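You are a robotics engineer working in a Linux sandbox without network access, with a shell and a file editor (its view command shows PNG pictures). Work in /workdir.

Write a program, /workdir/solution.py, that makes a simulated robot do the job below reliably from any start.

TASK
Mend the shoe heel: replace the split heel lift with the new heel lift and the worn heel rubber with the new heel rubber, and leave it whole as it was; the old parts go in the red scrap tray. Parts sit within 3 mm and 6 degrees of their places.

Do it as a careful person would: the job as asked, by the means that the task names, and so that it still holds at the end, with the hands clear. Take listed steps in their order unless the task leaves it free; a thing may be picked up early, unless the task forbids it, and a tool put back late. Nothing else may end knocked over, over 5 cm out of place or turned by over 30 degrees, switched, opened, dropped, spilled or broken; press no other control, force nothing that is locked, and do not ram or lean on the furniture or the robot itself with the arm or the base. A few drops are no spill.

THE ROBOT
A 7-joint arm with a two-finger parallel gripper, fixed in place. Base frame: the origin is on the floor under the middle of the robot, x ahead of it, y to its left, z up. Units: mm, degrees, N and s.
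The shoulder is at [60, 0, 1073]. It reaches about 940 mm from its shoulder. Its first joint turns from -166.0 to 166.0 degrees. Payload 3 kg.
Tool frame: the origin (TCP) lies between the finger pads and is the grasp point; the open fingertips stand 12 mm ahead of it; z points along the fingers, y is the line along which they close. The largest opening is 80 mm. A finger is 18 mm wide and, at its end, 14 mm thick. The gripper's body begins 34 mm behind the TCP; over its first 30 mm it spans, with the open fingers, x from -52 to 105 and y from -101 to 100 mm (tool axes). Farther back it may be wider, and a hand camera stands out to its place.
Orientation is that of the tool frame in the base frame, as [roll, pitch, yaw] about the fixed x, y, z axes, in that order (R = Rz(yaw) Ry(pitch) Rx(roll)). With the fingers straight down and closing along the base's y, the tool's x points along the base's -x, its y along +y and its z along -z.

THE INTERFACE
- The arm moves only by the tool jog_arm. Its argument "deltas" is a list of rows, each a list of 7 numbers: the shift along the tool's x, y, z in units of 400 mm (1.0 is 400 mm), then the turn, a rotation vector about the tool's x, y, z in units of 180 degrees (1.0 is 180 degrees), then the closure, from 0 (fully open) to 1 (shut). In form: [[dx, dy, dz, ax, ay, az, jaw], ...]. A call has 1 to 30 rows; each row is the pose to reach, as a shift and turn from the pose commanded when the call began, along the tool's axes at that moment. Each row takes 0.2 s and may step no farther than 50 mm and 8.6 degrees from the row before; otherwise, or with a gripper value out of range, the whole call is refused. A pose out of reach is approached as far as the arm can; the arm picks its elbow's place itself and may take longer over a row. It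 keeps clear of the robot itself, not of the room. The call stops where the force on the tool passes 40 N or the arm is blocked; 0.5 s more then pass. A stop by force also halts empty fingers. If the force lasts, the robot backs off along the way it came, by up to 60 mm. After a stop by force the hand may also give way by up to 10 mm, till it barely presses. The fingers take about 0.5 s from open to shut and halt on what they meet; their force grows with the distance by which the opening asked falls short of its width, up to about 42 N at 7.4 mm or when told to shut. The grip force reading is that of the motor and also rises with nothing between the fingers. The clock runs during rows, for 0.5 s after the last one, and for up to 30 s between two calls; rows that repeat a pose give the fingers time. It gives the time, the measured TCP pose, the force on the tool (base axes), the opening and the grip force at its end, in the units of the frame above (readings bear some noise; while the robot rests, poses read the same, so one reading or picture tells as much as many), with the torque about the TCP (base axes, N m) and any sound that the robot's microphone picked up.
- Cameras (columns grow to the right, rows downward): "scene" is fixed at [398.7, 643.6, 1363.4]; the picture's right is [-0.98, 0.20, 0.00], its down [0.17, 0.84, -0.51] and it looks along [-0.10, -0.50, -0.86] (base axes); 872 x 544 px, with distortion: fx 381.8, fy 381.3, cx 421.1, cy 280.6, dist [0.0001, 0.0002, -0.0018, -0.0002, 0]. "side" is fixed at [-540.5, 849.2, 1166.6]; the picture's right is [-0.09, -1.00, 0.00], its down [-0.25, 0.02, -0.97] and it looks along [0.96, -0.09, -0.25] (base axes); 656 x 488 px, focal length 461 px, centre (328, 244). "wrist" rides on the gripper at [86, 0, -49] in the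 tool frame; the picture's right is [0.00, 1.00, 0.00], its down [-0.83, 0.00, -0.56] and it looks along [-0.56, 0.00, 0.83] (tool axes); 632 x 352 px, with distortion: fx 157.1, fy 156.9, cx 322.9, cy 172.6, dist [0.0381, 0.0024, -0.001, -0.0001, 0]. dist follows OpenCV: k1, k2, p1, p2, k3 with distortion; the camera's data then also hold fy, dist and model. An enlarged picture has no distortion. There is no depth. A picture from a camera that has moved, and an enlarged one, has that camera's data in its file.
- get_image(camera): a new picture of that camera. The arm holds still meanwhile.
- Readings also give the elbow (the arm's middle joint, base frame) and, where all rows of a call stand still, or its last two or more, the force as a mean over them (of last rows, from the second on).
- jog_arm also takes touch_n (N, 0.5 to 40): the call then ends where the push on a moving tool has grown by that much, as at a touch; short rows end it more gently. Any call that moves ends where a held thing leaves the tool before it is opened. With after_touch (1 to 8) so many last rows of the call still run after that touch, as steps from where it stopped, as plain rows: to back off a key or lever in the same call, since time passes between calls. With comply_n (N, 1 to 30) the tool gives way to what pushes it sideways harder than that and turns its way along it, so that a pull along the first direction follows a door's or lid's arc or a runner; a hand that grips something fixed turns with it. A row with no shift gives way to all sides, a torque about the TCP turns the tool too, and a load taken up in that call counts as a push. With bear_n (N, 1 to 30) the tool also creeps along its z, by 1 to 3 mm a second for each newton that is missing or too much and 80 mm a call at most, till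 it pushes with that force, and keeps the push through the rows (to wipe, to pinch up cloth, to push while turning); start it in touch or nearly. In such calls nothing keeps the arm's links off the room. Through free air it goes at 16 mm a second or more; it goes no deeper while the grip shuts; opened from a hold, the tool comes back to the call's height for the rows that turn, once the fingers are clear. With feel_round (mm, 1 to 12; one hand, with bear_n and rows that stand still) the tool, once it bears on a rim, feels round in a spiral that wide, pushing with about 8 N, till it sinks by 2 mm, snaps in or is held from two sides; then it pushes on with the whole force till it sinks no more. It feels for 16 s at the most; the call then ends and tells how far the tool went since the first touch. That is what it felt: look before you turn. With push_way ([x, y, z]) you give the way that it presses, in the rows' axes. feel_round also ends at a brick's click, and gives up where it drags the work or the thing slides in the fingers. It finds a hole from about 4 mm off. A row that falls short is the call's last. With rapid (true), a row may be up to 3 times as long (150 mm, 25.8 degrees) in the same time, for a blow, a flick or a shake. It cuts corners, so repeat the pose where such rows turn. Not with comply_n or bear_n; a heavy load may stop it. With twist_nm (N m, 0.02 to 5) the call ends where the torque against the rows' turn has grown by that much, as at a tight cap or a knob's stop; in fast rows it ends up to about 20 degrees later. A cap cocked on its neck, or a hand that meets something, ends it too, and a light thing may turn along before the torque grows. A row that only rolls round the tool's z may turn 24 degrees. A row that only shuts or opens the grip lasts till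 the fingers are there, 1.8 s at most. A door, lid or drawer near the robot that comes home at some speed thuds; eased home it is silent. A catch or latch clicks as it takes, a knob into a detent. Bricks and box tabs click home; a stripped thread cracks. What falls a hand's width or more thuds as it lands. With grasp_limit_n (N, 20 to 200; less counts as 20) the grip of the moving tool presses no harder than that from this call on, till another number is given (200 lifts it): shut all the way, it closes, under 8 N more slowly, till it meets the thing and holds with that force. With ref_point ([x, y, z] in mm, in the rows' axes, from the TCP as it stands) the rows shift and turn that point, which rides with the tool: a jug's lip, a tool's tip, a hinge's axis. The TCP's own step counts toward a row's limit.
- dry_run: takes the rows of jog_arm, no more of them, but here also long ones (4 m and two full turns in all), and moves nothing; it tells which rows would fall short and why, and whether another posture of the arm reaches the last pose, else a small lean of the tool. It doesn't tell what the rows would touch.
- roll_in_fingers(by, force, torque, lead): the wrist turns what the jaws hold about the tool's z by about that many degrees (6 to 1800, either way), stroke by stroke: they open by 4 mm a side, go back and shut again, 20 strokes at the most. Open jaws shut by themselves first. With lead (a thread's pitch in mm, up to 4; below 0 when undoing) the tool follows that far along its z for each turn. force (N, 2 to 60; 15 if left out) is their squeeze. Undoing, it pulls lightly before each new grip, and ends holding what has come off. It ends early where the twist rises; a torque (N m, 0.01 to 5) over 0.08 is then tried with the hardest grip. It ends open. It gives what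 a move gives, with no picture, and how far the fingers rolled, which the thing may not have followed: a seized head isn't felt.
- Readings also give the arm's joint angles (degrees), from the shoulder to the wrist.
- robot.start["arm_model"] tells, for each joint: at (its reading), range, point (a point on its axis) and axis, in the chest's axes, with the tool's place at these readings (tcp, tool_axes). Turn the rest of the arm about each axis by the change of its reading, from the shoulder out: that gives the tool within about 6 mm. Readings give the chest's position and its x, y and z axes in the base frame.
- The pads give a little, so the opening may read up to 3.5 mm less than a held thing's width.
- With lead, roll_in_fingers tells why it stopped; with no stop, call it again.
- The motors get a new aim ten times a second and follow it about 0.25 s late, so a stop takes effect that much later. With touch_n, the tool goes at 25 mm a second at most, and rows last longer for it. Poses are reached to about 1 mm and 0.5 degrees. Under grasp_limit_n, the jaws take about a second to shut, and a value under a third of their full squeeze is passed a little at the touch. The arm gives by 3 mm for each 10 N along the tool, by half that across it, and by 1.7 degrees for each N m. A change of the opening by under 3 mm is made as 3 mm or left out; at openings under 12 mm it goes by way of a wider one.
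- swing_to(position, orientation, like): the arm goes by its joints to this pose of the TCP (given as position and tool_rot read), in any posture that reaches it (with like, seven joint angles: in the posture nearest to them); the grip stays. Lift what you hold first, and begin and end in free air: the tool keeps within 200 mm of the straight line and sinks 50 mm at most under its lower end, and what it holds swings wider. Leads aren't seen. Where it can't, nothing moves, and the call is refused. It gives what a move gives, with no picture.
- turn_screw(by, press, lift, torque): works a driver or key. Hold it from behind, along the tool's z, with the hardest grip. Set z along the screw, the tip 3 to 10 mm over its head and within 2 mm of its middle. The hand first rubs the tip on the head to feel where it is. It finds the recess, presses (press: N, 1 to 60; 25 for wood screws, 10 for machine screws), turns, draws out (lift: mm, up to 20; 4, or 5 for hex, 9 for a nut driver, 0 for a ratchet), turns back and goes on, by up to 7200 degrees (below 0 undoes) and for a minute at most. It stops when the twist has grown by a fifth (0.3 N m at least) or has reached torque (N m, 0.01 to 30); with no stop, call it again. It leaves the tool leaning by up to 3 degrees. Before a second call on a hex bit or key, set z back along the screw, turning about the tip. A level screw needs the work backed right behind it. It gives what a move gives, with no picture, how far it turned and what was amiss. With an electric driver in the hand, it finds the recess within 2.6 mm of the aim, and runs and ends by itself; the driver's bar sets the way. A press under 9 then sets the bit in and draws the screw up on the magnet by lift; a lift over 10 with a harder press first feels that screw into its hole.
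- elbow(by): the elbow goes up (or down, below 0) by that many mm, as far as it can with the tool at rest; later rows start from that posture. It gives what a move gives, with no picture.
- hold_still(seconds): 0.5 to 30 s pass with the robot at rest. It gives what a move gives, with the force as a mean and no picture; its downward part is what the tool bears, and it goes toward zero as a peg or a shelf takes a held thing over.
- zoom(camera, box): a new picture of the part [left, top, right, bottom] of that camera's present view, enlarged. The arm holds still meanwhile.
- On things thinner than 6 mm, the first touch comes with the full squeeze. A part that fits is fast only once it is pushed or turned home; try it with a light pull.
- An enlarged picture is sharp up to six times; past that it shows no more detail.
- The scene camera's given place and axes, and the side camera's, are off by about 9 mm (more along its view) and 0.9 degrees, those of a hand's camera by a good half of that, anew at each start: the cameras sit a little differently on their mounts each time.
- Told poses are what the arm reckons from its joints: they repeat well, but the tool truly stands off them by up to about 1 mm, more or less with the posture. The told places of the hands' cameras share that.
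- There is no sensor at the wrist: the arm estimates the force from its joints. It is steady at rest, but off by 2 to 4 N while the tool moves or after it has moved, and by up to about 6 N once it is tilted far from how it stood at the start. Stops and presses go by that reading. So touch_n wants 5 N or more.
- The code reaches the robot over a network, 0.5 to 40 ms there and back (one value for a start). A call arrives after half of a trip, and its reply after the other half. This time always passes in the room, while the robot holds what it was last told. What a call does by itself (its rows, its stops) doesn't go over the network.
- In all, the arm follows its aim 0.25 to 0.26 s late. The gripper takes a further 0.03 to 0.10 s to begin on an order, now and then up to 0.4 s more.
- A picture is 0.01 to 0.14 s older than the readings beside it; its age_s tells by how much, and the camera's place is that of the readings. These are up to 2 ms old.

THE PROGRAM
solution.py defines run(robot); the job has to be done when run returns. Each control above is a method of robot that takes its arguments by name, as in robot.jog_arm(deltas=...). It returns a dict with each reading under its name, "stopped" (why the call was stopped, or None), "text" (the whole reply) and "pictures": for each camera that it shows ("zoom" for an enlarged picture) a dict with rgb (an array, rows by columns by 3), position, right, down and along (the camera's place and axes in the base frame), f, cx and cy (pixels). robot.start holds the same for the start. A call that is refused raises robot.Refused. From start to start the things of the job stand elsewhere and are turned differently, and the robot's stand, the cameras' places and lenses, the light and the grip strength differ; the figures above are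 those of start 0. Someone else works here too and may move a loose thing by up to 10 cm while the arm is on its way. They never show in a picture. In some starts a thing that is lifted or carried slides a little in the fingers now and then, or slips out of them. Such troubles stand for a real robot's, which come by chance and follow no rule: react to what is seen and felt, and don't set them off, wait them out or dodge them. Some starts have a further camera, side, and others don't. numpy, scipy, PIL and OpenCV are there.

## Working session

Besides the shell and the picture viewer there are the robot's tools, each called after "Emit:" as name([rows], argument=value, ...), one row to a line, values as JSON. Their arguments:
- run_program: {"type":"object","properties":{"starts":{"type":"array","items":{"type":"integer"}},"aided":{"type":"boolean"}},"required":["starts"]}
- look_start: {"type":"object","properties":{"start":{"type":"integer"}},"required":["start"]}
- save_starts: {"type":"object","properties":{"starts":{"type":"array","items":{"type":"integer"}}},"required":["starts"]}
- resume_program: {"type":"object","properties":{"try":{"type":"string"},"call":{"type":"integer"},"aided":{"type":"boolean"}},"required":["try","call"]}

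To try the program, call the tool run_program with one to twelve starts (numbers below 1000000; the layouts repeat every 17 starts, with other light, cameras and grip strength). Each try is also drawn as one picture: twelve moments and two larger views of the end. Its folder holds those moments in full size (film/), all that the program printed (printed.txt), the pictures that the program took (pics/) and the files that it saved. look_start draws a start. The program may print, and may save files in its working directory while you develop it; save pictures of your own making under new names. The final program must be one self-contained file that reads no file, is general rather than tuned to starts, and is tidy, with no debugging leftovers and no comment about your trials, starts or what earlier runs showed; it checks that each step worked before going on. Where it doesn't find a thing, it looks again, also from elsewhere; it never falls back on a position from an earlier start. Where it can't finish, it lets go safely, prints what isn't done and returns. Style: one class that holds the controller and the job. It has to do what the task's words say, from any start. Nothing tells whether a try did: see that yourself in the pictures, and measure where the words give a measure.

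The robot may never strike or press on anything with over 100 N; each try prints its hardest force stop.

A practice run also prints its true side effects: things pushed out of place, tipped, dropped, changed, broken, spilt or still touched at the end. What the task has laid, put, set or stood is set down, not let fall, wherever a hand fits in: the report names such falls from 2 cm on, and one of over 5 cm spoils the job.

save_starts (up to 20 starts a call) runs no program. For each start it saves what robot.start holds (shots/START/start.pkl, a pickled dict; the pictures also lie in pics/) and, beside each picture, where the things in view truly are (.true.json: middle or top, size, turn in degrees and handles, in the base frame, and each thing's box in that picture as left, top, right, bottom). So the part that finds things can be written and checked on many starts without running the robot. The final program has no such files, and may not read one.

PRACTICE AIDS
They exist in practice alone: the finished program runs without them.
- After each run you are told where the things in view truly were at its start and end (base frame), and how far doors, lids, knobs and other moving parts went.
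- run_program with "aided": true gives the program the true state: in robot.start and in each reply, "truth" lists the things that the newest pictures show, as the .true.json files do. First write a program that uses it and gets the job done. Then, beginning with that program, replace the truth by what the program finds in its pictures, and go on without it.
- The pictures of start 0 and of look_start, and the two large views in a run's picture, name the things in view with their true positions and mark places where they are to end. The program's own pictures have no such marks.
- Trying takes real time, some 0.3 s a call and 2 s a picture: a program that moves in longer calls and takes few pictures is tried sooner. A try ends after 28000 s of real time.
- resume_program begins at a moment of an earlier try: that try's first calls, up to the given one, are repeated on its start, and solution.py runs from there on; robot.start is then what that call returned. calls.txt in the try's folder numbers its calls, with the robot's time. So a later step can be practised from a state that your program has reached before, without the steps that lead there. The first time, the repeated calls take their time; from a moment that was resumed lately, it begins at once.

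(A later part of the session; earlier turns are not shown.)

View /workdir/v/a.png

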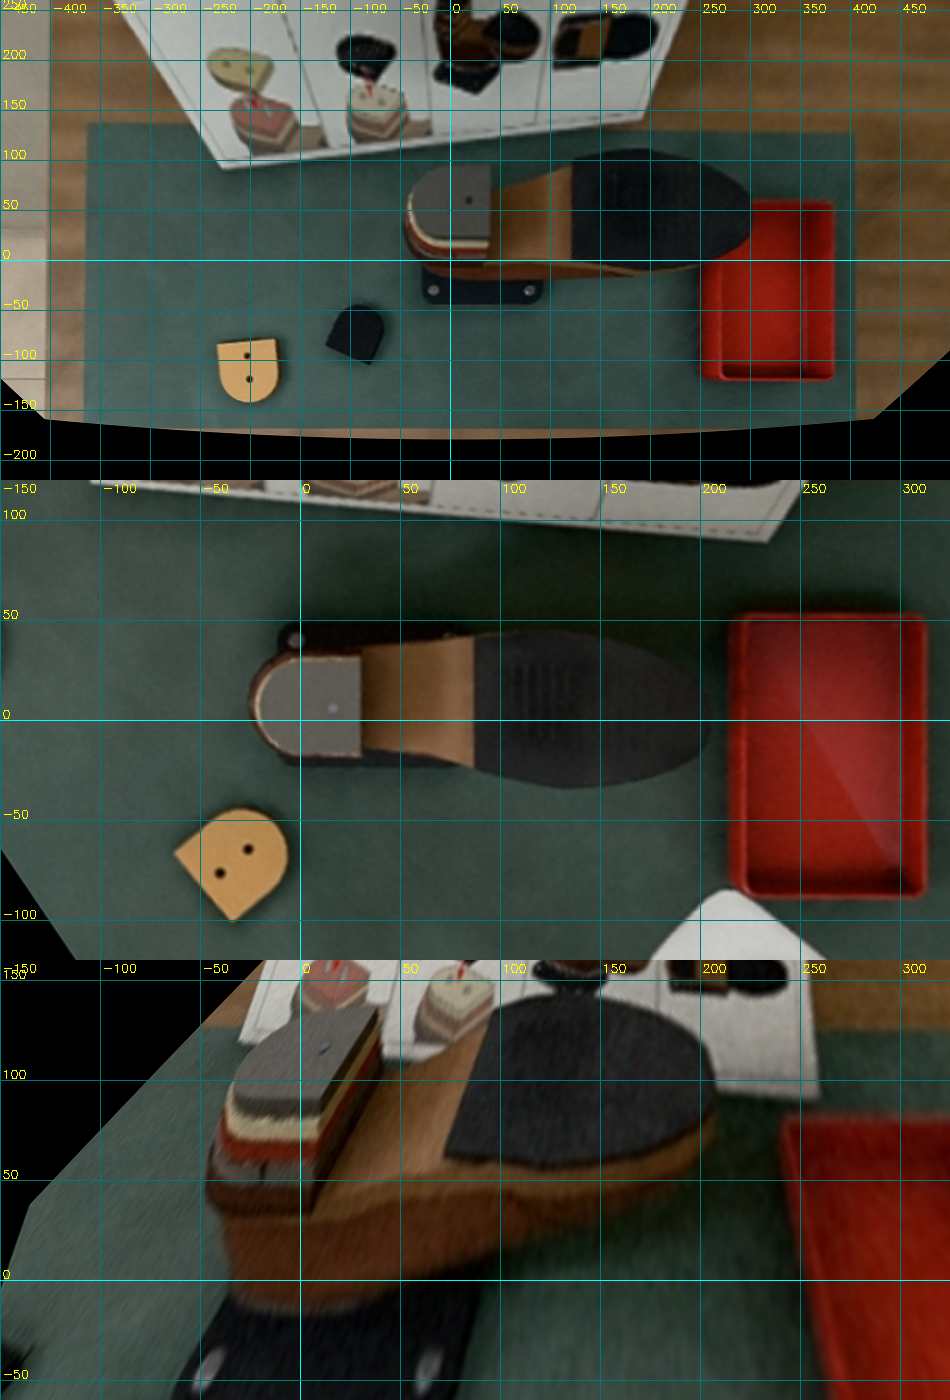

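```bash
cd /workdir && ls -la . dev runs shots/0 | head -100 && cat dev/base.py dev/vis0.py
```

```text
.:
total 40
drwxr-xr-x  8 agent agent 4096 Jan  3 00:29 .
drwxr-xr-x 22 root  root  4096 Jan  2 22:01 ..
drwxr-xr-x  2 agent agent 4096 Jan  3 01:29 dev
drwxr-xr-x  2 agent agent 4096 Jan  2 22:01 pics
drwxr-xr-x 17 agent agent 4096 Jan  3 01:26 runs
drwxr-xr-x 19 agent agent 4096 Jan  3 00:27 shots
-rw-r--r--  1 agent agent 4327 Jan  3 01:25 solution.py
drwxr-xr-x  3 agent agent 4096 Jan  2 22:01 start0
drwxr-xr-x  2 agent agent 4096 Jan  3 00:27 v

dev:
total 56
drwxr-xr-x 2 agent agent 4096 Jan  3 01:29 .
drwxr-xr-x 8 agent agent 4096 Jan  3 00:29 ..
-rw-r--r-- 1 agent agent 3024 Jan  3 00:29 base.py
-rw-r--r-- 1 agent agent 1306 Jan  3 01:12 cal1.py
-rw-r--r-- 1 agent agent 2960 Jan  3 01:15 cal2.py
-rw-r--r-- 1 agent agent 2577 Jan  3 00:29 e1.py
-rw-r--r-- 1 agent agent 1597 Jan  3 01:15 e2.py
-rw-r--r-- 1 agent agent 1303 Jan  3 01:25 e3.py
-rw-r--r-- 1 agent agent 1759 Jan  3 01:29 meas.py
-rw-r--r-- 1 agent agent  880 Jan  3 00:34 sheet.py
-rw-r--r-- 1 agent agent 2523 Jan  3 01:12 vis0.py
-rw-r--r-- 1 agent agent  232 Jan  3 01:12 x1.npy
-rw-r--r-- 1 agent agent 1148 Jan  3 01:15 x2.pkl

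runs:
total 68
drwxr-xr-x 17 agent agent 4096 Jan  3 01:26 .
drwxr-xr-x  8 agent agent 4096 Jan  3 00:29 ..
drwxr-xr-x  4 agent agent 4096 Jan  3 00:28 002_start9
drwxr-xr-x  4 agent agent 4096 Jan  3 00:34 003_start10
drwxr-xr-x  4 agent agent 4096 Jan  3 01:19 004_start3
drwxr-xr-x  4 agent agent 4096 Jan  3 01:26 005_start17
drwxr-xr-x  4 agent agent 4096 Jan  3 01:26 005_start18
drwxr-xr-x  4 agent agent 4096 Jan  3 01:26 005_start19
drwxr-xr-x  4 agent agent 4096 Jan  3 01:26 005_start21
drwxr-xr-x  4 agent agent 4096 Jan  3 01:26 005_start22
drwxr-xr-x  4 agent agent 4096 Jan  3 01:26 005_start23
drwxr-xr-x  4 agent agent 4096 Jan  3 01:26 005_start24
drwxr-xr-x  4 agent agent 4096 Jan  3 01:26 005_start25
drwxr-xr-x  4 agent agent 4096 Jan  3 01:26 005_start28
drwxr-xr-x  4 agent agent 4096 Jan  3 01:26 005_start29
drwxr-xr-x  4 agent agent 4096 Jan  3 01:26 005_start31
drwxr-xr-x  4 agent agent 4096 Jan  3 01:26 005_start32

shots/0:
total 2996
drwxr-xr-x  3 agent agent    4096 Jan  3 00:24 .
drwxr-xr-x 19 agent agent    4096 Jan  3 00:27 ..
drwxr-xr-x  2 agent agent    4096 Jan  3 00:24 pics
-rw-r--r--  1 agent agent 3054116 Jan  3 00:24 start.pkl
import numpy as np, cv2, pickle
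from scipy.spatial.transform import Rotation as Rot
def down(yaw):
    return Rot.from_euler('xyz',[180,0,yaw],degrees=True).as_matrix()
class Dev:
    def __init__(s,robot):
        s.robot=robot; s.jaw=0.0; s.log=[]; s.take(robot.start)
        s.T={}
        s.truth(robot.start)
    def truth(s,r):
        for o in r.get('truth',[]) or []:
            if 'centre' in o or o['name'] not in s.T: s.T[o['name']]=o
    def take(s,r):
        s.r=r; s.p=np.array(r['position'],float); s.R=Rot.from_euler('xyz',r['tool_rot'],degrees=True).as_matrix()
        s.f=np.array(r['ft_force']); s.w=r['width']
        return r
    def show(s,tag=''):
        r=s.r
        print(tag,'t',r['t'],r['position'],r['tool_rot'],'F',r['ft_force'],'M',r['moment'],'w',r['width'],'g',r['gripper_force'],'stop',r['stopped'],'j',r['joint angles'], {k:v for k,v in r.items() if 'sound' in k or 'heard' in k})
    def move(s,p,R=None,step=30,ang=8,jaw=None,hold=0,**kw):
        R=s.R if R is None else R
        if jaw is not None: s.jaw=jaw
        d=s.R.T@(np.array(p,float)-s.p); w=Rot.from_matrix(s.R.T@R).as_rotvec(degrees=True)
        n=int(max(1,np.ceil(np.linalg.norm(d)/step),np.ceil(np.linalg.norm(w)/ang)))
        m=min(n,30-hold)
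        rows=[list(d*k/n/400)+list(w*k/n/180)+[s.jaw] for k in range(1,m+1)]
        rows+=[rows[-1]]*hold
        s.take(s.robot.jog_arm(deltas=[[float(x) for x in r] for r in rows],**kw))
        if m<n and not s.r['stopped']: return s.move(p,R,step,ang,jaw,hold,**kw)
        return s.r
    def exact(s,p,R=None,**kw):
        s.move(p,R,**kw); s.move(p,R)
    def grip(s,width,**kw):
        s.jaw=float(np.clip(1-width/80,0,1))
        return s.take(s.robot.jog_arm(deltas=[[0,0,0,0,0,0,s.jaw]]*3,**kw))
    def keep(s,tag,pic):
        s.log.append(dict(tag=tag,pic=pic,p=s.p.copy(),R=s.R.copy(),w=s.w,T=dict(s.T)))
    def image(s,tag,cam='wrist'):
        r=s.robot.get_image(camera=cam); s.truth(r); s.keep(tag,r['pictures'][cam]); return r['pictures'][cam]
    def zoom(s,tag,X,rad,cam='wrist'):
        if cam=='wrist':
            w=s.robot.start['pictures']['wrist']
            R0=Rot.from_euler('xyz',s.robot.start['tool_rot'],degrees=True).as_matrix()
            M=s.R@R0.T
            p=dict(w,position=s.p+M@(w['position']-s.robot.start['position']),right=M@w['right'],down=M@w['down'],along=M@w['along'])
        else: p=s.robot.start['pictures'][cam]
        d=np.array(X)-p['position']; z=d@p['along']
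        u,v=p['cx']+p['f']*(d@p['right'])/z, p['cy']+p['f']*(d@p['down'])/z
        h=rad*p['f']/z; H,W=p['rgb'].shape[:2]
        box=[int(np.clip(u-h,0,W-8)),int(np.clip(v-h,0,H-8)),int(np.clip(u+h,8,W)),int(np.clip(v+h,8,H))]
        r=s.robot.zoom(camera=cam,box=box); s.truth(r); s.keep(tag,r['pictures']['zoom'])
        print('zoom',tag,box,r['text'],r['pictures']['zoom']['f'],r['pictures']['zoom']['cx'],r['pictures']['zoom']['cy'])
        return r['pictures']['zoom']
    def dump(s):
        pickle.dump(s.log,open('log.pkl','wb'))
import numpy as np, cv2, pickle
from scipy.spatial.transform import Rotation as Rot
from scipy.optimize import least_squares
np.set_printoptions(precision=3,suppress=True,linewidth=160)
def pose(p,R=np.eye(3)):
    T=np.eye(4);T[:3,:3]=R;T[:3,3]=p;return T
def vec(x): return pose(x[:3],Rot.from_rotvec(x[3:6],degrees=True).as_matrix())
def flat(x,y,z,yaw): return vec(np.array([x,y,z,0,0,yaw],float))
def app(T,P): return P@T[:3,:3].T+T[:3,3]
inv=np.linalg.inv
def campose(p):
    R=np.array([p['right'],p['down'],p['along']]).T
    return pose(p['position'],Rot.from_matrix(R).as_matrix())
NOM=pose([86.9,-1.68,-48.63],Rot.from_matrix(np.array([[0,1,0],[-.8271,0,-.5621],[-.5621,0,.8271]]).T).as_matrix())
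def proj(pic,Pc): return np.stack([pic['cx']+pic['f']*Pc[...,0]/Pc[...,2],pic['cy']+pic['f']*Pc[...,1]/Pc[...,2]],-1)
def ortho(pic,cam,frame,half,res):
    g=np.arange(-half,half+1e-6,res);X,Y=np.meshgrid(g,-g)
    uv=proj(pic,app(inv(cam)@frame,np.stack([X,Y,0*X],-1))).astype(np.float32)
    return cv2.remap(pic['rgb'],uv[...,0],uv[...,1],cv2.INTER_CUBIC)
def edges(pic,uv,n,reach,floor=2.0):
    im=pic.setdefault('g',cv2.GaussianBlur(pic['rgb'].astype(np.float32),(0,0),0.8))
    s=np.arange(-reach-1,reach+1.01,0.5);t=np.stack([-n[:,1],n[:,0]],1)
    pr=0
    for k in (-3,-1.5,0,1.5,3):
        q=(uv[:,None]+s[None,:,None]*n[:,None]+k*t[:,None]).astype(np.float32)
        pr=pr+cv2.remap(im,q[...,0],q[...,1],cv2.INTER_LINEAR,borderMode=cv2.BORDER_REPLICATE)/5
    g=np.linalg.norm(pr[:,2:]-pr[:,:-2],axis=2);s=s[1:-1]
    pk=(g[:,1:-1]>=g[:,:-2])&(g[:,1:-1]>g[:,2:])
    sc=pk*np.sqrt(g[:,1:-1])*np.exp(-.5*(s[1:-1]/(reach*.7))**2)
    j=sc.argmax(1)+1;i=np.arange(len(j));a,b,c=g[i,j-1],g[i,j],g[i,j+1]
    off=s[j]+.25*(a-c)/np.minimum(a-2*b+c,-1e-6)
    H,W=im.shape[:2]
    ok=(b>floor)&(sc.max(1)>0)&(uv[:,0]>4)&(uv[:,0]<W-5)&(uv[:,1]>4)&(uv[:,1]<H-5)
    return uv+off[:,None]*n,ok
def outline(front,back,w,ax,N=12,k=3):
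    a=np.linspace(np.pi/2,3*np.pi/2,N+1)
    V=np.vstack([[front,-w],[front,w],np.c_[-back+ax+ax*np.cos(a),w*np.sin(a)]])
    cnt=[24,14]+[k]*N+[14];P=[];T=[]
    for i,m in enumerate(cnt):
        A,B=V[i],V[(i+1)%len(V)];f=(np.arange(m)+.5)/m
        P.append(A+f[:,None]*(B-A));T.append(np.tile((B-A)/np.linalg.norm(B-A),(m,1)))
    P=np.vstack(P);T=np.vstack(T)
    return np.c_[P,0*P[:,0]],np.c_[T,0*P[:,0]]
def normals(pic,M,P,T):
    uv=proj(pic,app(M,P));d=proj(pic,app(M,P+.1*T))-uv;d/=np.linalg.norm(d,axis=1,keepdims=True)
    return uv,np.stack([d[:,1],-d[:,0]],1)
```

```bash
cd /workdir && cat dev/e3.py dev/cal2.py dev/sheet.py; cat dev/e2.py
```

```text
def run(robot):
    s=Dev(robot)
    try: job(s)
    finally: s.dump()
def job(s):
    H=np.array(s.T['worn heel rubber']['centre']); u=np.array([1,-1,0])/2**.5; v=np.array([1,1,0])/2**.5; Z=np.array([0,0,1.])
    def full(tag,box=(70,0,562,274)):
        r=s.robot.zoom(camera='wrist',box=list(box)); s.truth(r); s.keep(tag,r['pictures']['zoom']); print(tag,r['text'],r['pictures']['zoom']['f'],r['pictures']['zoom']['cx'],r['pictures']['zoom']['cy'])
    def at(a,b,z): p=H+u*a+v*b; p[2]=z; return p
    s.move(at(0,-20,1020),down(225),hold=2); s.show('over'); full('over'); s.image('overfull')
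    s.move(at(-170,-20,960),down(225),hold=2); full('left')
    s.move(at(250,-20,960),down(225),hold=2); full('right')
    for k,(off,yaw,z) in enumerate([((0,0),225,930),((-40,0),270,905),((0,0),360,905),((-40,0),315,915),((0,0),315,890)]):
        R=down(yaw)
        p=H+R[:,0]*off[0]+R[:,1]*off[1]; p[2]=z
        s.move(p,R,hold=2); s.zoom('cal%d'%k,H,55)
    s.move(at(0,0,910),down(315))
    for n in ('new heel lift','new heel rubber'):
        c=np.array(s.T[n]['centre'])
        s.move([c[0]+25,c[1]+25,905],down(225),hold=2); s.zoom(n,c,60)
    r=s.robot.dry_run(deltas=[[0,0,0,0,0,0,0],[0,0,.1,0,0,0,0]]); print(r)
    r=s.robot.dry_run(deltas=[[-2,0,0,0,0,0,0],[0,0,0,0,0,.95,0]]); print(r)
from vis0 import *
log=pickle.load(open('../runs/003_start10/log.pkl','rb'))
P0=dict(mx=-12.8,my=3.0,mz=8.2,ma=.16,mb=-.14,mc=0.2,hx=379.6,hy=458.7,hyaw=-45.,
  wf=25.,wb=27.,ww=23.5,wax=23.5,wz=857.5,wx0=8.6,ws=.1,wsy=0.5,wq=0.,
  sf=25,sb=29.5,sw=25,sax=25,sz=848.,
  rf=25,rb=32,rw=26.5,rax=26.5,rz=840.,
  pf=25,pb=34.5,pw=28,pax=28,pz=832.,
  bf=25,bb=37,bw=29.5,bax=29.5,bz=824.,
  pin=12.,pr=3.,ptop=852.7,pr2=1.7,pch=1.3)
names=list(P0);x0=np.array([P0[k] for k in names])
views={'w':[2,3,5,6,7,8,9,10,11,12],'s':[15,19,20],'r':[23,27,28],'p':[31,35,36],'b':[39,43,44,45,46,47]}
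def circ(x,z,r,n=24):
    a=np.arange(n)*2*np.pi/n
    return np.c_[x+r*np.cos(a),r*np.sin(a),z+0*a],np.c_[-np.sin(a),np.cos(a),0*a]
def model(x,e,k,pins=True):
    d=dict(zip(names,x))
    tool=campose(e['pic'])@inv(NOM)
    M=inv(tool@vec(x[:6])@NOM)@flat(d['hx'],d['hy'],0,d['hyaw'])
    P,T=outline(d[k+'f'],d[k+'b'],d[k+'w'],d[k+'ax']);P[:,2]=d[k+'z']
    if k=='w':
        m=np.maximum(0,d['wx0']-P[:,0]+d['wsy']*P[:,1]);P[:,2]-=d['ws']*m+d['wq']*m*m/100
    elif pins:
        L=[(P,T)]
        eye=inv(M)[:3,3]
        for px in (d['pin'],-d['pin']):
            L.append(circ(px,d['ptop'],d['pr2']));L.append(circ(px,d['ptop']-d['pch'],d['pr']))
            if k!='s':
              a=np.arctan2(eye[1],eye[0]-px)
              for sg in(1,-1):
                z=np.linspace(d[k+'z']+1,d['ptop']-3,8)
                L.append((np.c_[px+d['pr']*np.cos(a+sg*np.pi/2)+0*z,d['pr']*np.sin(a+sg*np.pi/2)+0*z,z],np.tile([0,0,1.],(8,1))))
        P=np.vstack([l[0] for l in L]);T=np.vstack([l[1] for l in L])
    return M,P,T
x=x0.copy()
allv=[(log[i],k) for k in views for i in views[k]]
for it,reach in enumerate((5,4,3,3,2,2)):
    obs=[];pins=True
    for e,k in allv:
        M,P,T=model(x,e,k,pins);uv,n=normals(e['pic'],M,P,T);q,ok=edges(e['pic'],uv,n,reach,floor=4 if reach>6 else 2.5);obs.append((e,k,q,n,ok))
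    sig=np.array([{'bz':.01,'wz':.01,'sz':.01,'rz':.01,'pz':.01,'ws':.3,'wsy':.3,'wq':.3}.get(k,3) for k in names])
    if reach<=3:
        for k in('wz','sz','rz','pz'): sig[names.index(k)]=1
    def res(x):
        r=[]
        for e,k,q,n,ok in obs:
            M,P,T=model(x,e,k,pins);r.append(((proj(e['pic'],app(M,P))-q)*n).sum(1)[ok])
        f=max(reach/4,.7);r=np.concatenate(r)
        return np.r_[np.sign(r)*f*np.sqrt(np.log1p((r/f)**2)),(x-x0)/sig]
    s=least_squares(res,x,max_nfev=8,x_scale=1.,diff_step=None);x=s.x
    print(reach,np.median(abs(s.fun)))
print({k:round(float(v),2) for k,v in zip(names,x)})
ims=[]
for i,k in [(5,'w'),(6,'w'),(7,'w'),(19,'s'),(27,'r'),(35,'p'),(43,'b'),(45,'b'),(47,'b')]:
    e=log[i];M,P,T=model(x,e,k);im=e['pic']['rgb'][:,:,::-1].copy()
    for u in proj(e['pic'],app(M,P)): cv2.circle(im,(int(u[0]*16),int(u[1]*16)),10,(0,255,0),-1,cv2.LINE_AA,4)
    ims.append(im)
cv2.imwrite('../v/a.png',np.vstack([np.hstack(ims[i:i+3]) for i in (0,3,6)]))
pickle.dump(dict(zip(names,x)),open('x2.pkl','wb'))
import sys,pickle,cv2,numpy as np
def sheet(log,sel,out,cols=3,size=None):
    ims=[]
    for i in sel:
        e=log[i]; im=e['pic']['rgb'][:,:,::-1].copy()
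        W,H=size or (632,352)
        k=min(W/im.shape[1],H/im.shape[0]); im=cv2.resize(im,None,fx=k,fy=k,interpolation=cv2.INTER_AREA)
        c=np.zeros((H,W,3),np.uint8); c[:im.shape[0],:im.shape[1]]=im[:H,:W]
        cv2.putText(c,f"{i} {e['tag']}",(5,18),0,0.55,(0,255,255),1); ims.append(c)
    while len(ims)%cols: ims.append(ims[0]*0)
    cv2.imwrite(out,np.vstack([np.hstack(ims[i:i+cols]) for i in range(0,len(ims),cols)]))
if __name__=='__main__':
    log=pickle.load(open(sys.argv[1]+'/log.pkl','rb'))
    if len(sys.argv)==2:
        for i,e in enumerate(log): print(i,e['tag'],e['pic']['rgb'].shape,e['pic']['f'])
    else: sheet(log,eval(sys.argv[2]),sys.argv[3],int(sys.argv[4]) if len(sys.argv)>4 else 3)
def run(robot):
    s=Dev(robot)
    try: job(s)
    finally: s.dump()
def job(s):
    H=np.array(s.T['worn heel rubber']['centre']); u=np.array([1,-1,0])/2**.5; v=np.array([1,1,0])/2**.5; Z=np.array([0,0,1.])
    R=down(315)
    s.move([H[0],H[1],1020],down(250))
    s.move([H[0],H[1],900],R); s.show('A')
    def rel(tag,rows,**kw):
        s.take(s.robot.jog_arm(deltas=[[a/400,b/400,c/400,0,0,0,s.jaw] for a,b,c in rows],**kw)); s.show(tag)
    for k in range(4): rel('still',[(0,0,0)]*2)
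    for k in range(6): rel('x+.3',[(.3,0,0)])
    for k in range(6): rel('x-.3',[(-.3,0,0)])
    for k in range(4):
        rel('down10',[(0,0,2*i) for i in range(1,6)]); rel('up10',[(0,0,-2*i) for i in range(1,6)])
    for k in range(3):
        rel('down10 hold',[(0,0,2*i) for i in range(1,6)]+[(0,0,10)]*5); rel('up10 hold',[(0,0,-2*i) for i in range(1,6)]+[(0,0,-10)]*5)
    for k in range(8): rel('down1',[(0,0,1)])
    s.grip(0)
    c=H+u*18
    for step,tn in [(1,6),(2,6),(3,6),(3,6),(5,6),(2,10),(1,10),(2,10),(1,30)]:
        s.exact([c[0],c[1],882],R)
        s.move([c[0],c[1],882-(20 if tn<30 else 28)],R,step=step,touch_n=tn); s.show('touch %s %s'%(step,tn))
    s.exact([c[0],c[1],871],R)
    rel('bear10',[(0,0,0)]*8,bear_n=10)
    rel('bear30',[(0,0,0)]*10,bear_n=30); print(s.r['text'])
    s.exact([c[0],c[1],873],R)
    for k in range(9): rel('push1',[(0,0,1)]*3)
    s.move([H[0],H[1],900],R)
    s.grip(80)
    for yaw in (315,225,180):
        s.move([H[0]-100,H[1]+20,930],down(yaw))
        s.zoom('hand%d'%yaw,s.p+Z*100,190,'side'); s.zoom('hand%d'%yaw,s.p+Z*100,190,'scene')
```

View /workdir/start0/pics/000_scene.png

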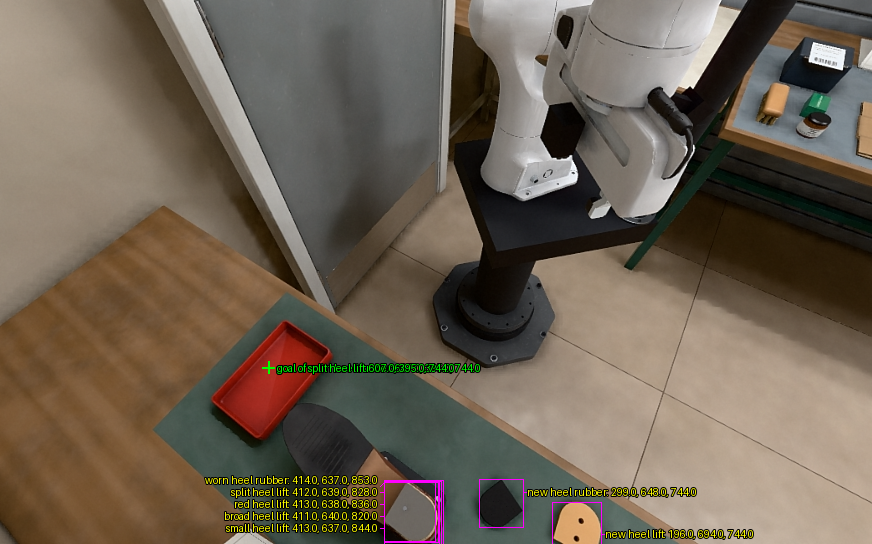

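```bash
cd /workdir && python3 dev/sheet.py runs/005_start22 && python3 dev/sheet.py runs/005_start22 "range(11)" v/a.png 3 && python3 - <<'E'
import pickle
s=pickle.load(open('shots/5/start.pkl','rb'))
print({k:(v if k not in('pictures',) else {c:{a:(b if a!='rgb' else b.shape) for a,b in p.items()} for c,p in v.items()}) for k,v in s.items()})
E
cat shots/5/pics/*scene*.true.json
```

```text
0 over (351, 632, 3) 208.1
1 overfull (352, 632, 3) 157.1
2 left (351, 632, 3) 208.1
3 right (351, 632, 3) 208.1
4 cal0 (351, 632, 3) 489.9
5 cal1 (351, 632, 3) 355.7
6 cal2 (351, 632, 3) 423.6
7 cal3 (351, 632, 3) 382.6
8 cal4 (351, 632, 3) 389.6
9 new heel lift (351, 632, 3) 605.3
10 new heel rubber (351, 632, 3) 604.8
{'stopped': None, 'text': 't: 0.0\nposition: [-50.9, 454.6, 1125.1]\ntool_rot: [180.0, -0.1, 179.9]\nft_force: [0.0, 0.0, 0.0]\nmoment: [0.0, 0.0, 0.0]\nwidth: 80.1\ngripper_force: 0.0\njoint angles: [62.8, -20.2, 36.7, 127.6, 12.9, 69.3, 93.3]\nelbow: [-5.0, -19.0, 1391.9]\nchest position: [-0.2, -0.1, 1073.1]\nchest axes: [[1.0, -0.0002, 0.0], [0.0002, 1.0, 0.0], [0.0, 0.0, 1.0]]', 't': 0.0, 'position': [-50.9, 454.6, 1125.1], 'tool_rot': [180.0, -0.1, 179.9], 'ft_force': [0.0, 0.0, 0.0], 'moment': [0.0, 0.0, 0.0], 'width': 80.1, 'gripper_force': 0.0, 'joint angles': [62.8, -20.2, 36.7, 127.6, 12.9, 69.3, 93.3], 'elbow': [-5.0, -19.0, 1391.9], 'chest position': [-0.2, -0.1, 1073.1], 'chest axes': [[1.0, -0.0002, 0.0], [0.0002, 1.0, 0.0], [0.0, 0.0, 1.0]], 'pictures': {'scene': {'position': array([ 218.5,  646.7, 1522.1]), 'right': array([-0.9072,  0.4207,  0.    ]), 'down': array([ 0.403 ,  0.869 , -0.2871]), 'along': array([-0.1208, -0.2604, -0.9579]), 'f': 467.8, 'cx': 421.1, 'cy': 280.6, 'fy': 467.1, 'dist': array([ 0.0001,  0.0002, -0.0018, -0.0002,  0.    ]),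 'model': 'radial', 'age_s': 0.051, 'rgb': (544, 872, 3)}, 'wrist': {'position': array([-137.8,  452.9, 1173.8]), 'right': array([0.0022, 1.    , 0.0011]), 'down': array([ 0.8281, -0.0025,  0.5607]), 'along': array([ 5.607e-01, -3.000e-04, -8.281e-01]), 'f': 157.1, 'cx': 322.9, 'cy': 172.6, 'fy': 156.9, 'dist': array([ 0.0381,  0.0024, -0.001 , -0.0001,  0.    ]), 'model': 'radial', 'age_s': 0.036, 'rgb': (352, 632, 3)}, 'side': {'position': array([-630.4,  860.9, 1173.4]), 'right': array([-0.1039, -0.9946,  0.    ]), 'down': array([-0.2157,  0.0225, -0.9762]), 'along': array([ 0.9709, -0.1014, -0.2168]), 'f': 476.6, 'cx': 328.0, 'cy': 244.0, 'age_s': 0.082, 'rgb': (488, 656, 3)}}, 'arm_model': {'at': [62.83, -20.19, 36.73, 127.61, 12.87, 69.28, 93.3], 'range': [[-164.0, 164.0], [-99.0, 99.0], [-164.0, 164.0], [6.0, 174.0], [-164.0, 164.0], [-33.0, 179.0], [-209.0, 119.0]], 'point': [[60.0, 0.0, 0.0], [60.0, 0.0, 0.0], [10.2, -97.0, 296.6], [-5.4, -19.3, 319.4], [-45.6, 366.7, 258.8], [-45.6, 366.7, 258.8], [-50.8, 454.6, 151.9]], 'axis': [[0.0, 0.0, 1.0], [-0.8897, 0.4566, 0.0], [-0.1576, -0.307, 0.9386], [-0.9693, -0.1335, -0.2064], [-0.0533, 0.9338, -0.3537], [-0.9984, -0.0562, 0.0021], [-0.0021, 0.0, -1.0]], 'slides': [False, False, False, False, False, False, False], 'tcp': [-51.0, 454.6, 51.9], 'tool_axes': [[-1.0, 0.0014, 0.0021], [0.0014, 1.0, 0.0], [-0.0021, 0.0, -1.0]]}}
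{"time_s": 0.0, "things": [{"name": "broad heel lift", "centre": [305.0, 605.0, 820.0], "size": [62.0, 59.0, 8.0], "yaw": -45.0, "tilt": 0, "foot_top_z": [816.0, 824.0], "box": [336, 390, 384, 438]}, {"name": "new heel lift", "centre": [268.0, 744.0, 744.0], "size": [60.0, 56.0, 8.0], "yaw": 108.0, "tilt": 0, "foot_top_z": [740.0, 748.0], "box": [407, 470, 452, 519]}, {"name": "red heel lift", "centre": [307.0, 603.0, 836.0], "size": [57.0, 53.0, 8.0], "yaw": -45.0, "tilt": 0, "foot_top_z": [832.0, 840.0], "box": [333, 391, 379, 436]}, {"name": "small heel lift", "centre": [307.0, 602.0, 844.0], "size": [55.0, 50.0, 8.0], "yaw": -45.0, "tilt": 0, "foot_top_z": [840.0, 848.0], "box": [333, 392, 378, 435]}, {"name": "new heel rubber", "centre": [350.0, 662.0, 744.0], "size": [52.0, 47.0, 9.0], "yaw": 80.0, "tilt": 0, "foot_top_z": [740.0, 749.0], "box": [341, 445, 375, 485]}, {"name": "split heel lift", "centre": [306.0, 604.0, 828.0], "size": [60.0, 56.0, 8.0], "yaw": -45.0, "tilt": 0, "foot_top_z": [824.0, 832.0], "box": [335, 391, 382, 437]}, {"name": "worn heel rubber", "centre": [308.0, 601.0, 853.0], "size": [52.0, 47.0, 9.0], "yaw": -45.0, "tilt": 0, "foot_top_z": [848.0, 858.0], "box": [332, 392, 375, 434]}, {"name": "red scrap tray", "top": [501.0, 359.0, 744.0], "size": [96.0, 156.0], "yaw": -45.0}]}
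```

View /workdir/v/a.png

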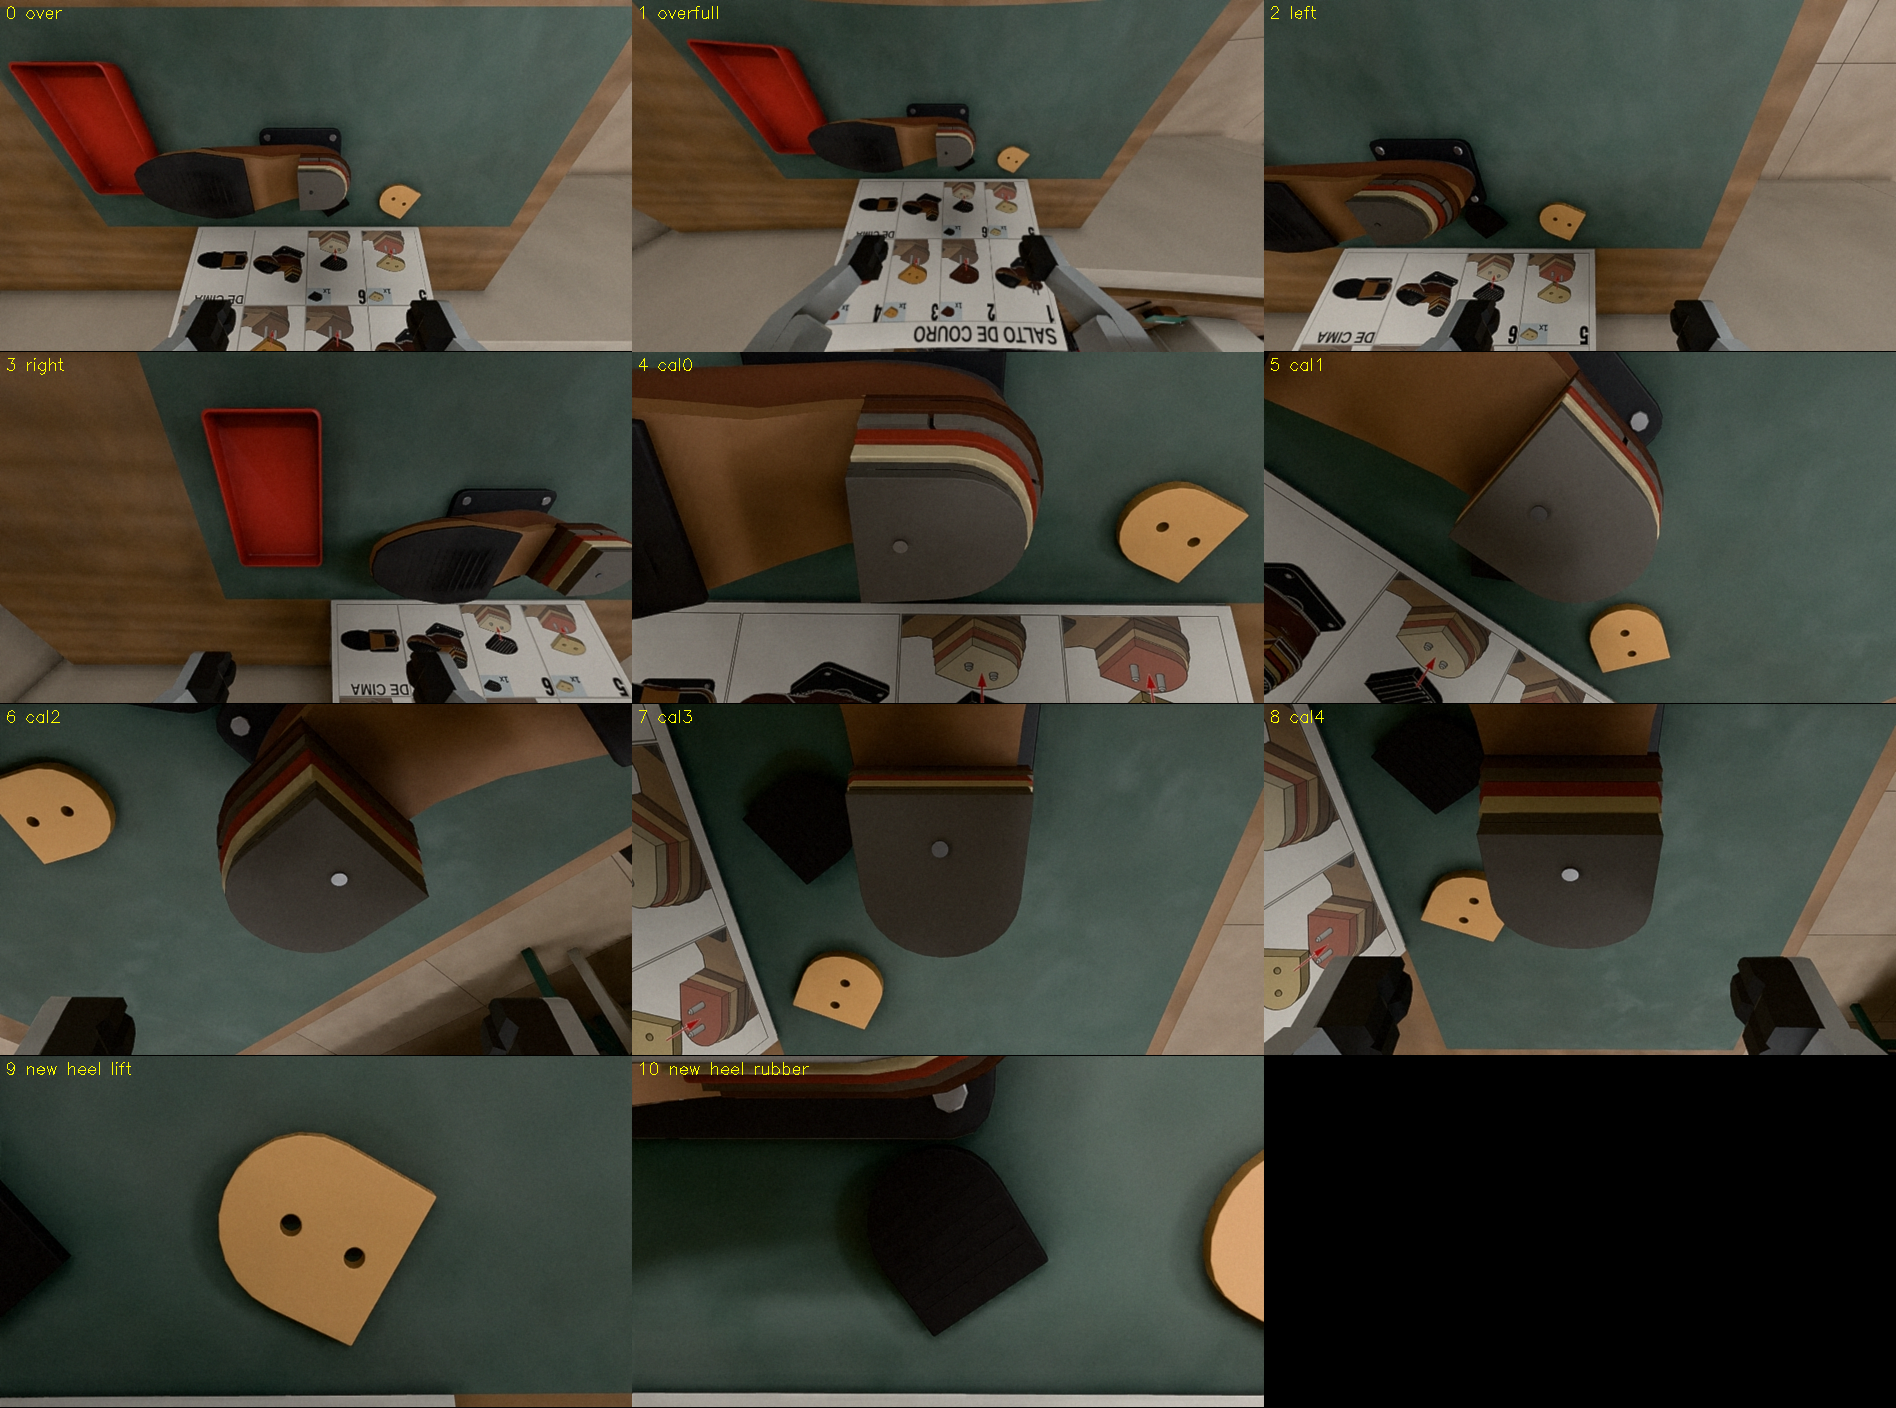

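```bash
cd /workdir && python3 dev/sheet.py runs/003_start10 "[14,15,19,22,23,27,30,31,35,38,39,43,17,41,26]" v/a.png 3; python3 dev/sheet.py runs/003_start10 | tr '\n' ';'; cat dev/e1.py
```

```text
0 above (352, 632, 3) 157.1;1 hand (488, 656, 3) 1000.6;2 above (351, 632, 3) 758.6;3 cal0 (351, 632, 3) 650.6;4 cal0full (352, 632, 3) 157.1;5 cal1 (351, 632, 3) 650.6;6 cal2 (351, 632, 3) 643.5;7 cal3 (351, 632, 3) 642.9;8 cal4 (351, 632, 3) 642.9;9 cal5 (351, 632, 3) 538.6;10 cal6 (351, 632, 3) 397.2;11 cal7 (351, 632, 3) 567.7;12 worn heel rubber open (351, 632, 3) 444.2;13 worn heel rubber grip (351, 632, 3) 444.2;14 worn heel rubber held (351, 632, 3) 440.0;15 worn heel rubber pins (351, 632, 3) 708.2;16 worn heel rubber side (488, 656, 3) 4036.5;17 worn heel rubber over (352, 632, 3) 157.1;18 worn heel rubber parked (351, 632, 3) 571.0;19 worn heel rubber gone (351, 632, 3) 578.5;20 small heel lift open (351, 632, 3) 412.2;21 small heel lift grip (351, 632, 3) 415.0;22 small heel lift held (351, 632, 3) 440.0;23 small heel lift pins (351, 632, 3) 699.0;24 small heel lift side (488, 656, 3) 4036.5;25 small heel lift over (352, 632, 3) 157.1;26 small heel lift parked (351, 632, 3) 582.3;27 small heel lift gone (351, 632, 3) 615.3;28 red heel lift open (351, 632, 3) 385.1;29 red heel lift grip (351, 632, 3) 385.3;30 red heel lift held (351, 632, 3) 440.0;31 red heel lift pins (351, 632, 3) 699.0;32 red heel lift side (488, 656, 3) 4106.0;33 red heel lift over (352, 632, 3) 157.1;34 red heel lift parked (351, 632, 3) 576.1;35 red heel lift gone (351, 632, 3) 650.6;36 split heel lift open (351, 632, 3) 376.4;37 split heel lift grip (351, 632, 3) 376.4;38 split heel lift held (351, 632, 3) 440.0;39 split heel lift pins (351, 632, 3) 690.8;40 split heel lift side (488, 656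, 3) 4036.5;41 split heel lift over (352, 632, 3) 157.1;42 split heel lift parked (351, 632, 3) 565.0;43 split heel lift gone (351, 632, 3) 682.1;44 pin0 (351, 632, 3) 643.5;45 pin1 (351, 632, 3) 643.5;46 pin2 (351, 632, 3) 642.9;47 pin3 (351, 632, 3) 458.0;48 pins scene (545, 872, 3) 2812.8;49 pins side (488, 656, 3) 4961.5;def run(robot):
    s=Dev(robot)
    try: job(s)
    finally: s.dump()
def job(s):
    H=np.array(s.T['worn heel rubber']['centre']); u=np.array([1,-1,0])/2**.5; v=np.array([1,1,0])/2**.5; Z=np.array([0,0,1.])
    tray=np.array(s.T['red scrap tray'].get('centre',s.T['red scrap tray'].get('top')))
    s.move([H[0],H[1],1020],down(250)); s.show('mid'); print(s.r['text']); print(s.r.keys())
    s.move([H[0],H[1],980],down(315)); s.show('above'); s.image('above')
    s.zoom('hand',s.p+Z*80,220,'side')
    s.zoom('above',H,45)
    for k,(off,yaw,z) in enumerate([((0,0),315,900),((0,0),270,900),((0,0),225,900),((0,0),180,900),((0,0),360,900),((-40,0),315,900),((-60,0),315,880),((0,0),315,880)]):
        R=down(yaw)
        p=H+R[:,0]*off[0]+R[:,1]*off[1]; p[2]=z
        s.exact(p,R); s.show('cal%d'%k); s.zoom('cal%d'%k,H,35)
        if k==0: s.image('cal0full')
    R=down(315)
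    parks={'small heel lift':H-u*200-v*20,'red heel lift':H-u*120-v*70}
    for name,zb in [('worn heel rubber',848),('small heel lift',840),('red heel lift',832),('split heel lift',824)]:
        c=np.array(s.T[name]['centre'])+u*3
        s.grip(74)
        s.exact([c[0],c[1],zb+14],R,step=10); s.show('at '+name)
        s.zoom(name+' open',H,40)
        s.grip(0,grasp_limit_n=30); s.show('gripped')
        s.zoom(name+' grip',H,40)
        for dz in (2,5,10,20,35,50):
            s.move([c[0],c[1],zb+14+dz],R,step=3,hold=2); s.show('  up %d'%dz)
        s.zoom(name+' held',s.p-Z*10,40)
        s.zoom(name+' pins',[H[0],H[1],zb+5],35)
        s.zoom(name+' side',[H[0],H[1],zb+20],60,'side')
        s.move([c[0],c[1],915],R)
        if name in parks: t=parks[name]; zt=740
        else: t=tray+v*(35 if 'worn' in name else -35); zt=744
        s.move([t[0],t[1],915],R); s.show('over')
        s.image(name+' over')
        s.move([t[0],t[1],zt+14+25],R); s.show('near')
        s.move([t[0],t[1],zt+14-4],R,step=3,touch_n=6); s.show('touch'); print(s.r['text'])
        s.grip(70); s.show('open')
        s.move([t[0],t[1],800],R); s.zoom(name+' parked',[t[0],t[1],zt+8],40)
        s.move([t[0],t[1],915],R)
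        s.move([H[0],H[1],915],R)
        s.exact([H[0],H[1],885],R); s.zoom(name+' gone',[H[0],H[1],zb+5],35)
    for k,(off,yaw,z) in enumerate([((0,0),270,880),((0,0),225,880),((0,0),180,880),((-70,0),315,880)]):
        R=down(yaw)
        p=H+R[:,0]*off[0]+R[:,1]*off[1]; p[2]=z
        s.exact(p,R); s.show('pin%d'%k); s.zoom('pin%d'%k,H-Z*20,35)
    s.zoom('pins scene',H-Z*20,50,'scene'); s.zoom('pins side',H-Z*20,50,'side')
    s.move([H[0],H[1],950],down(315))
```

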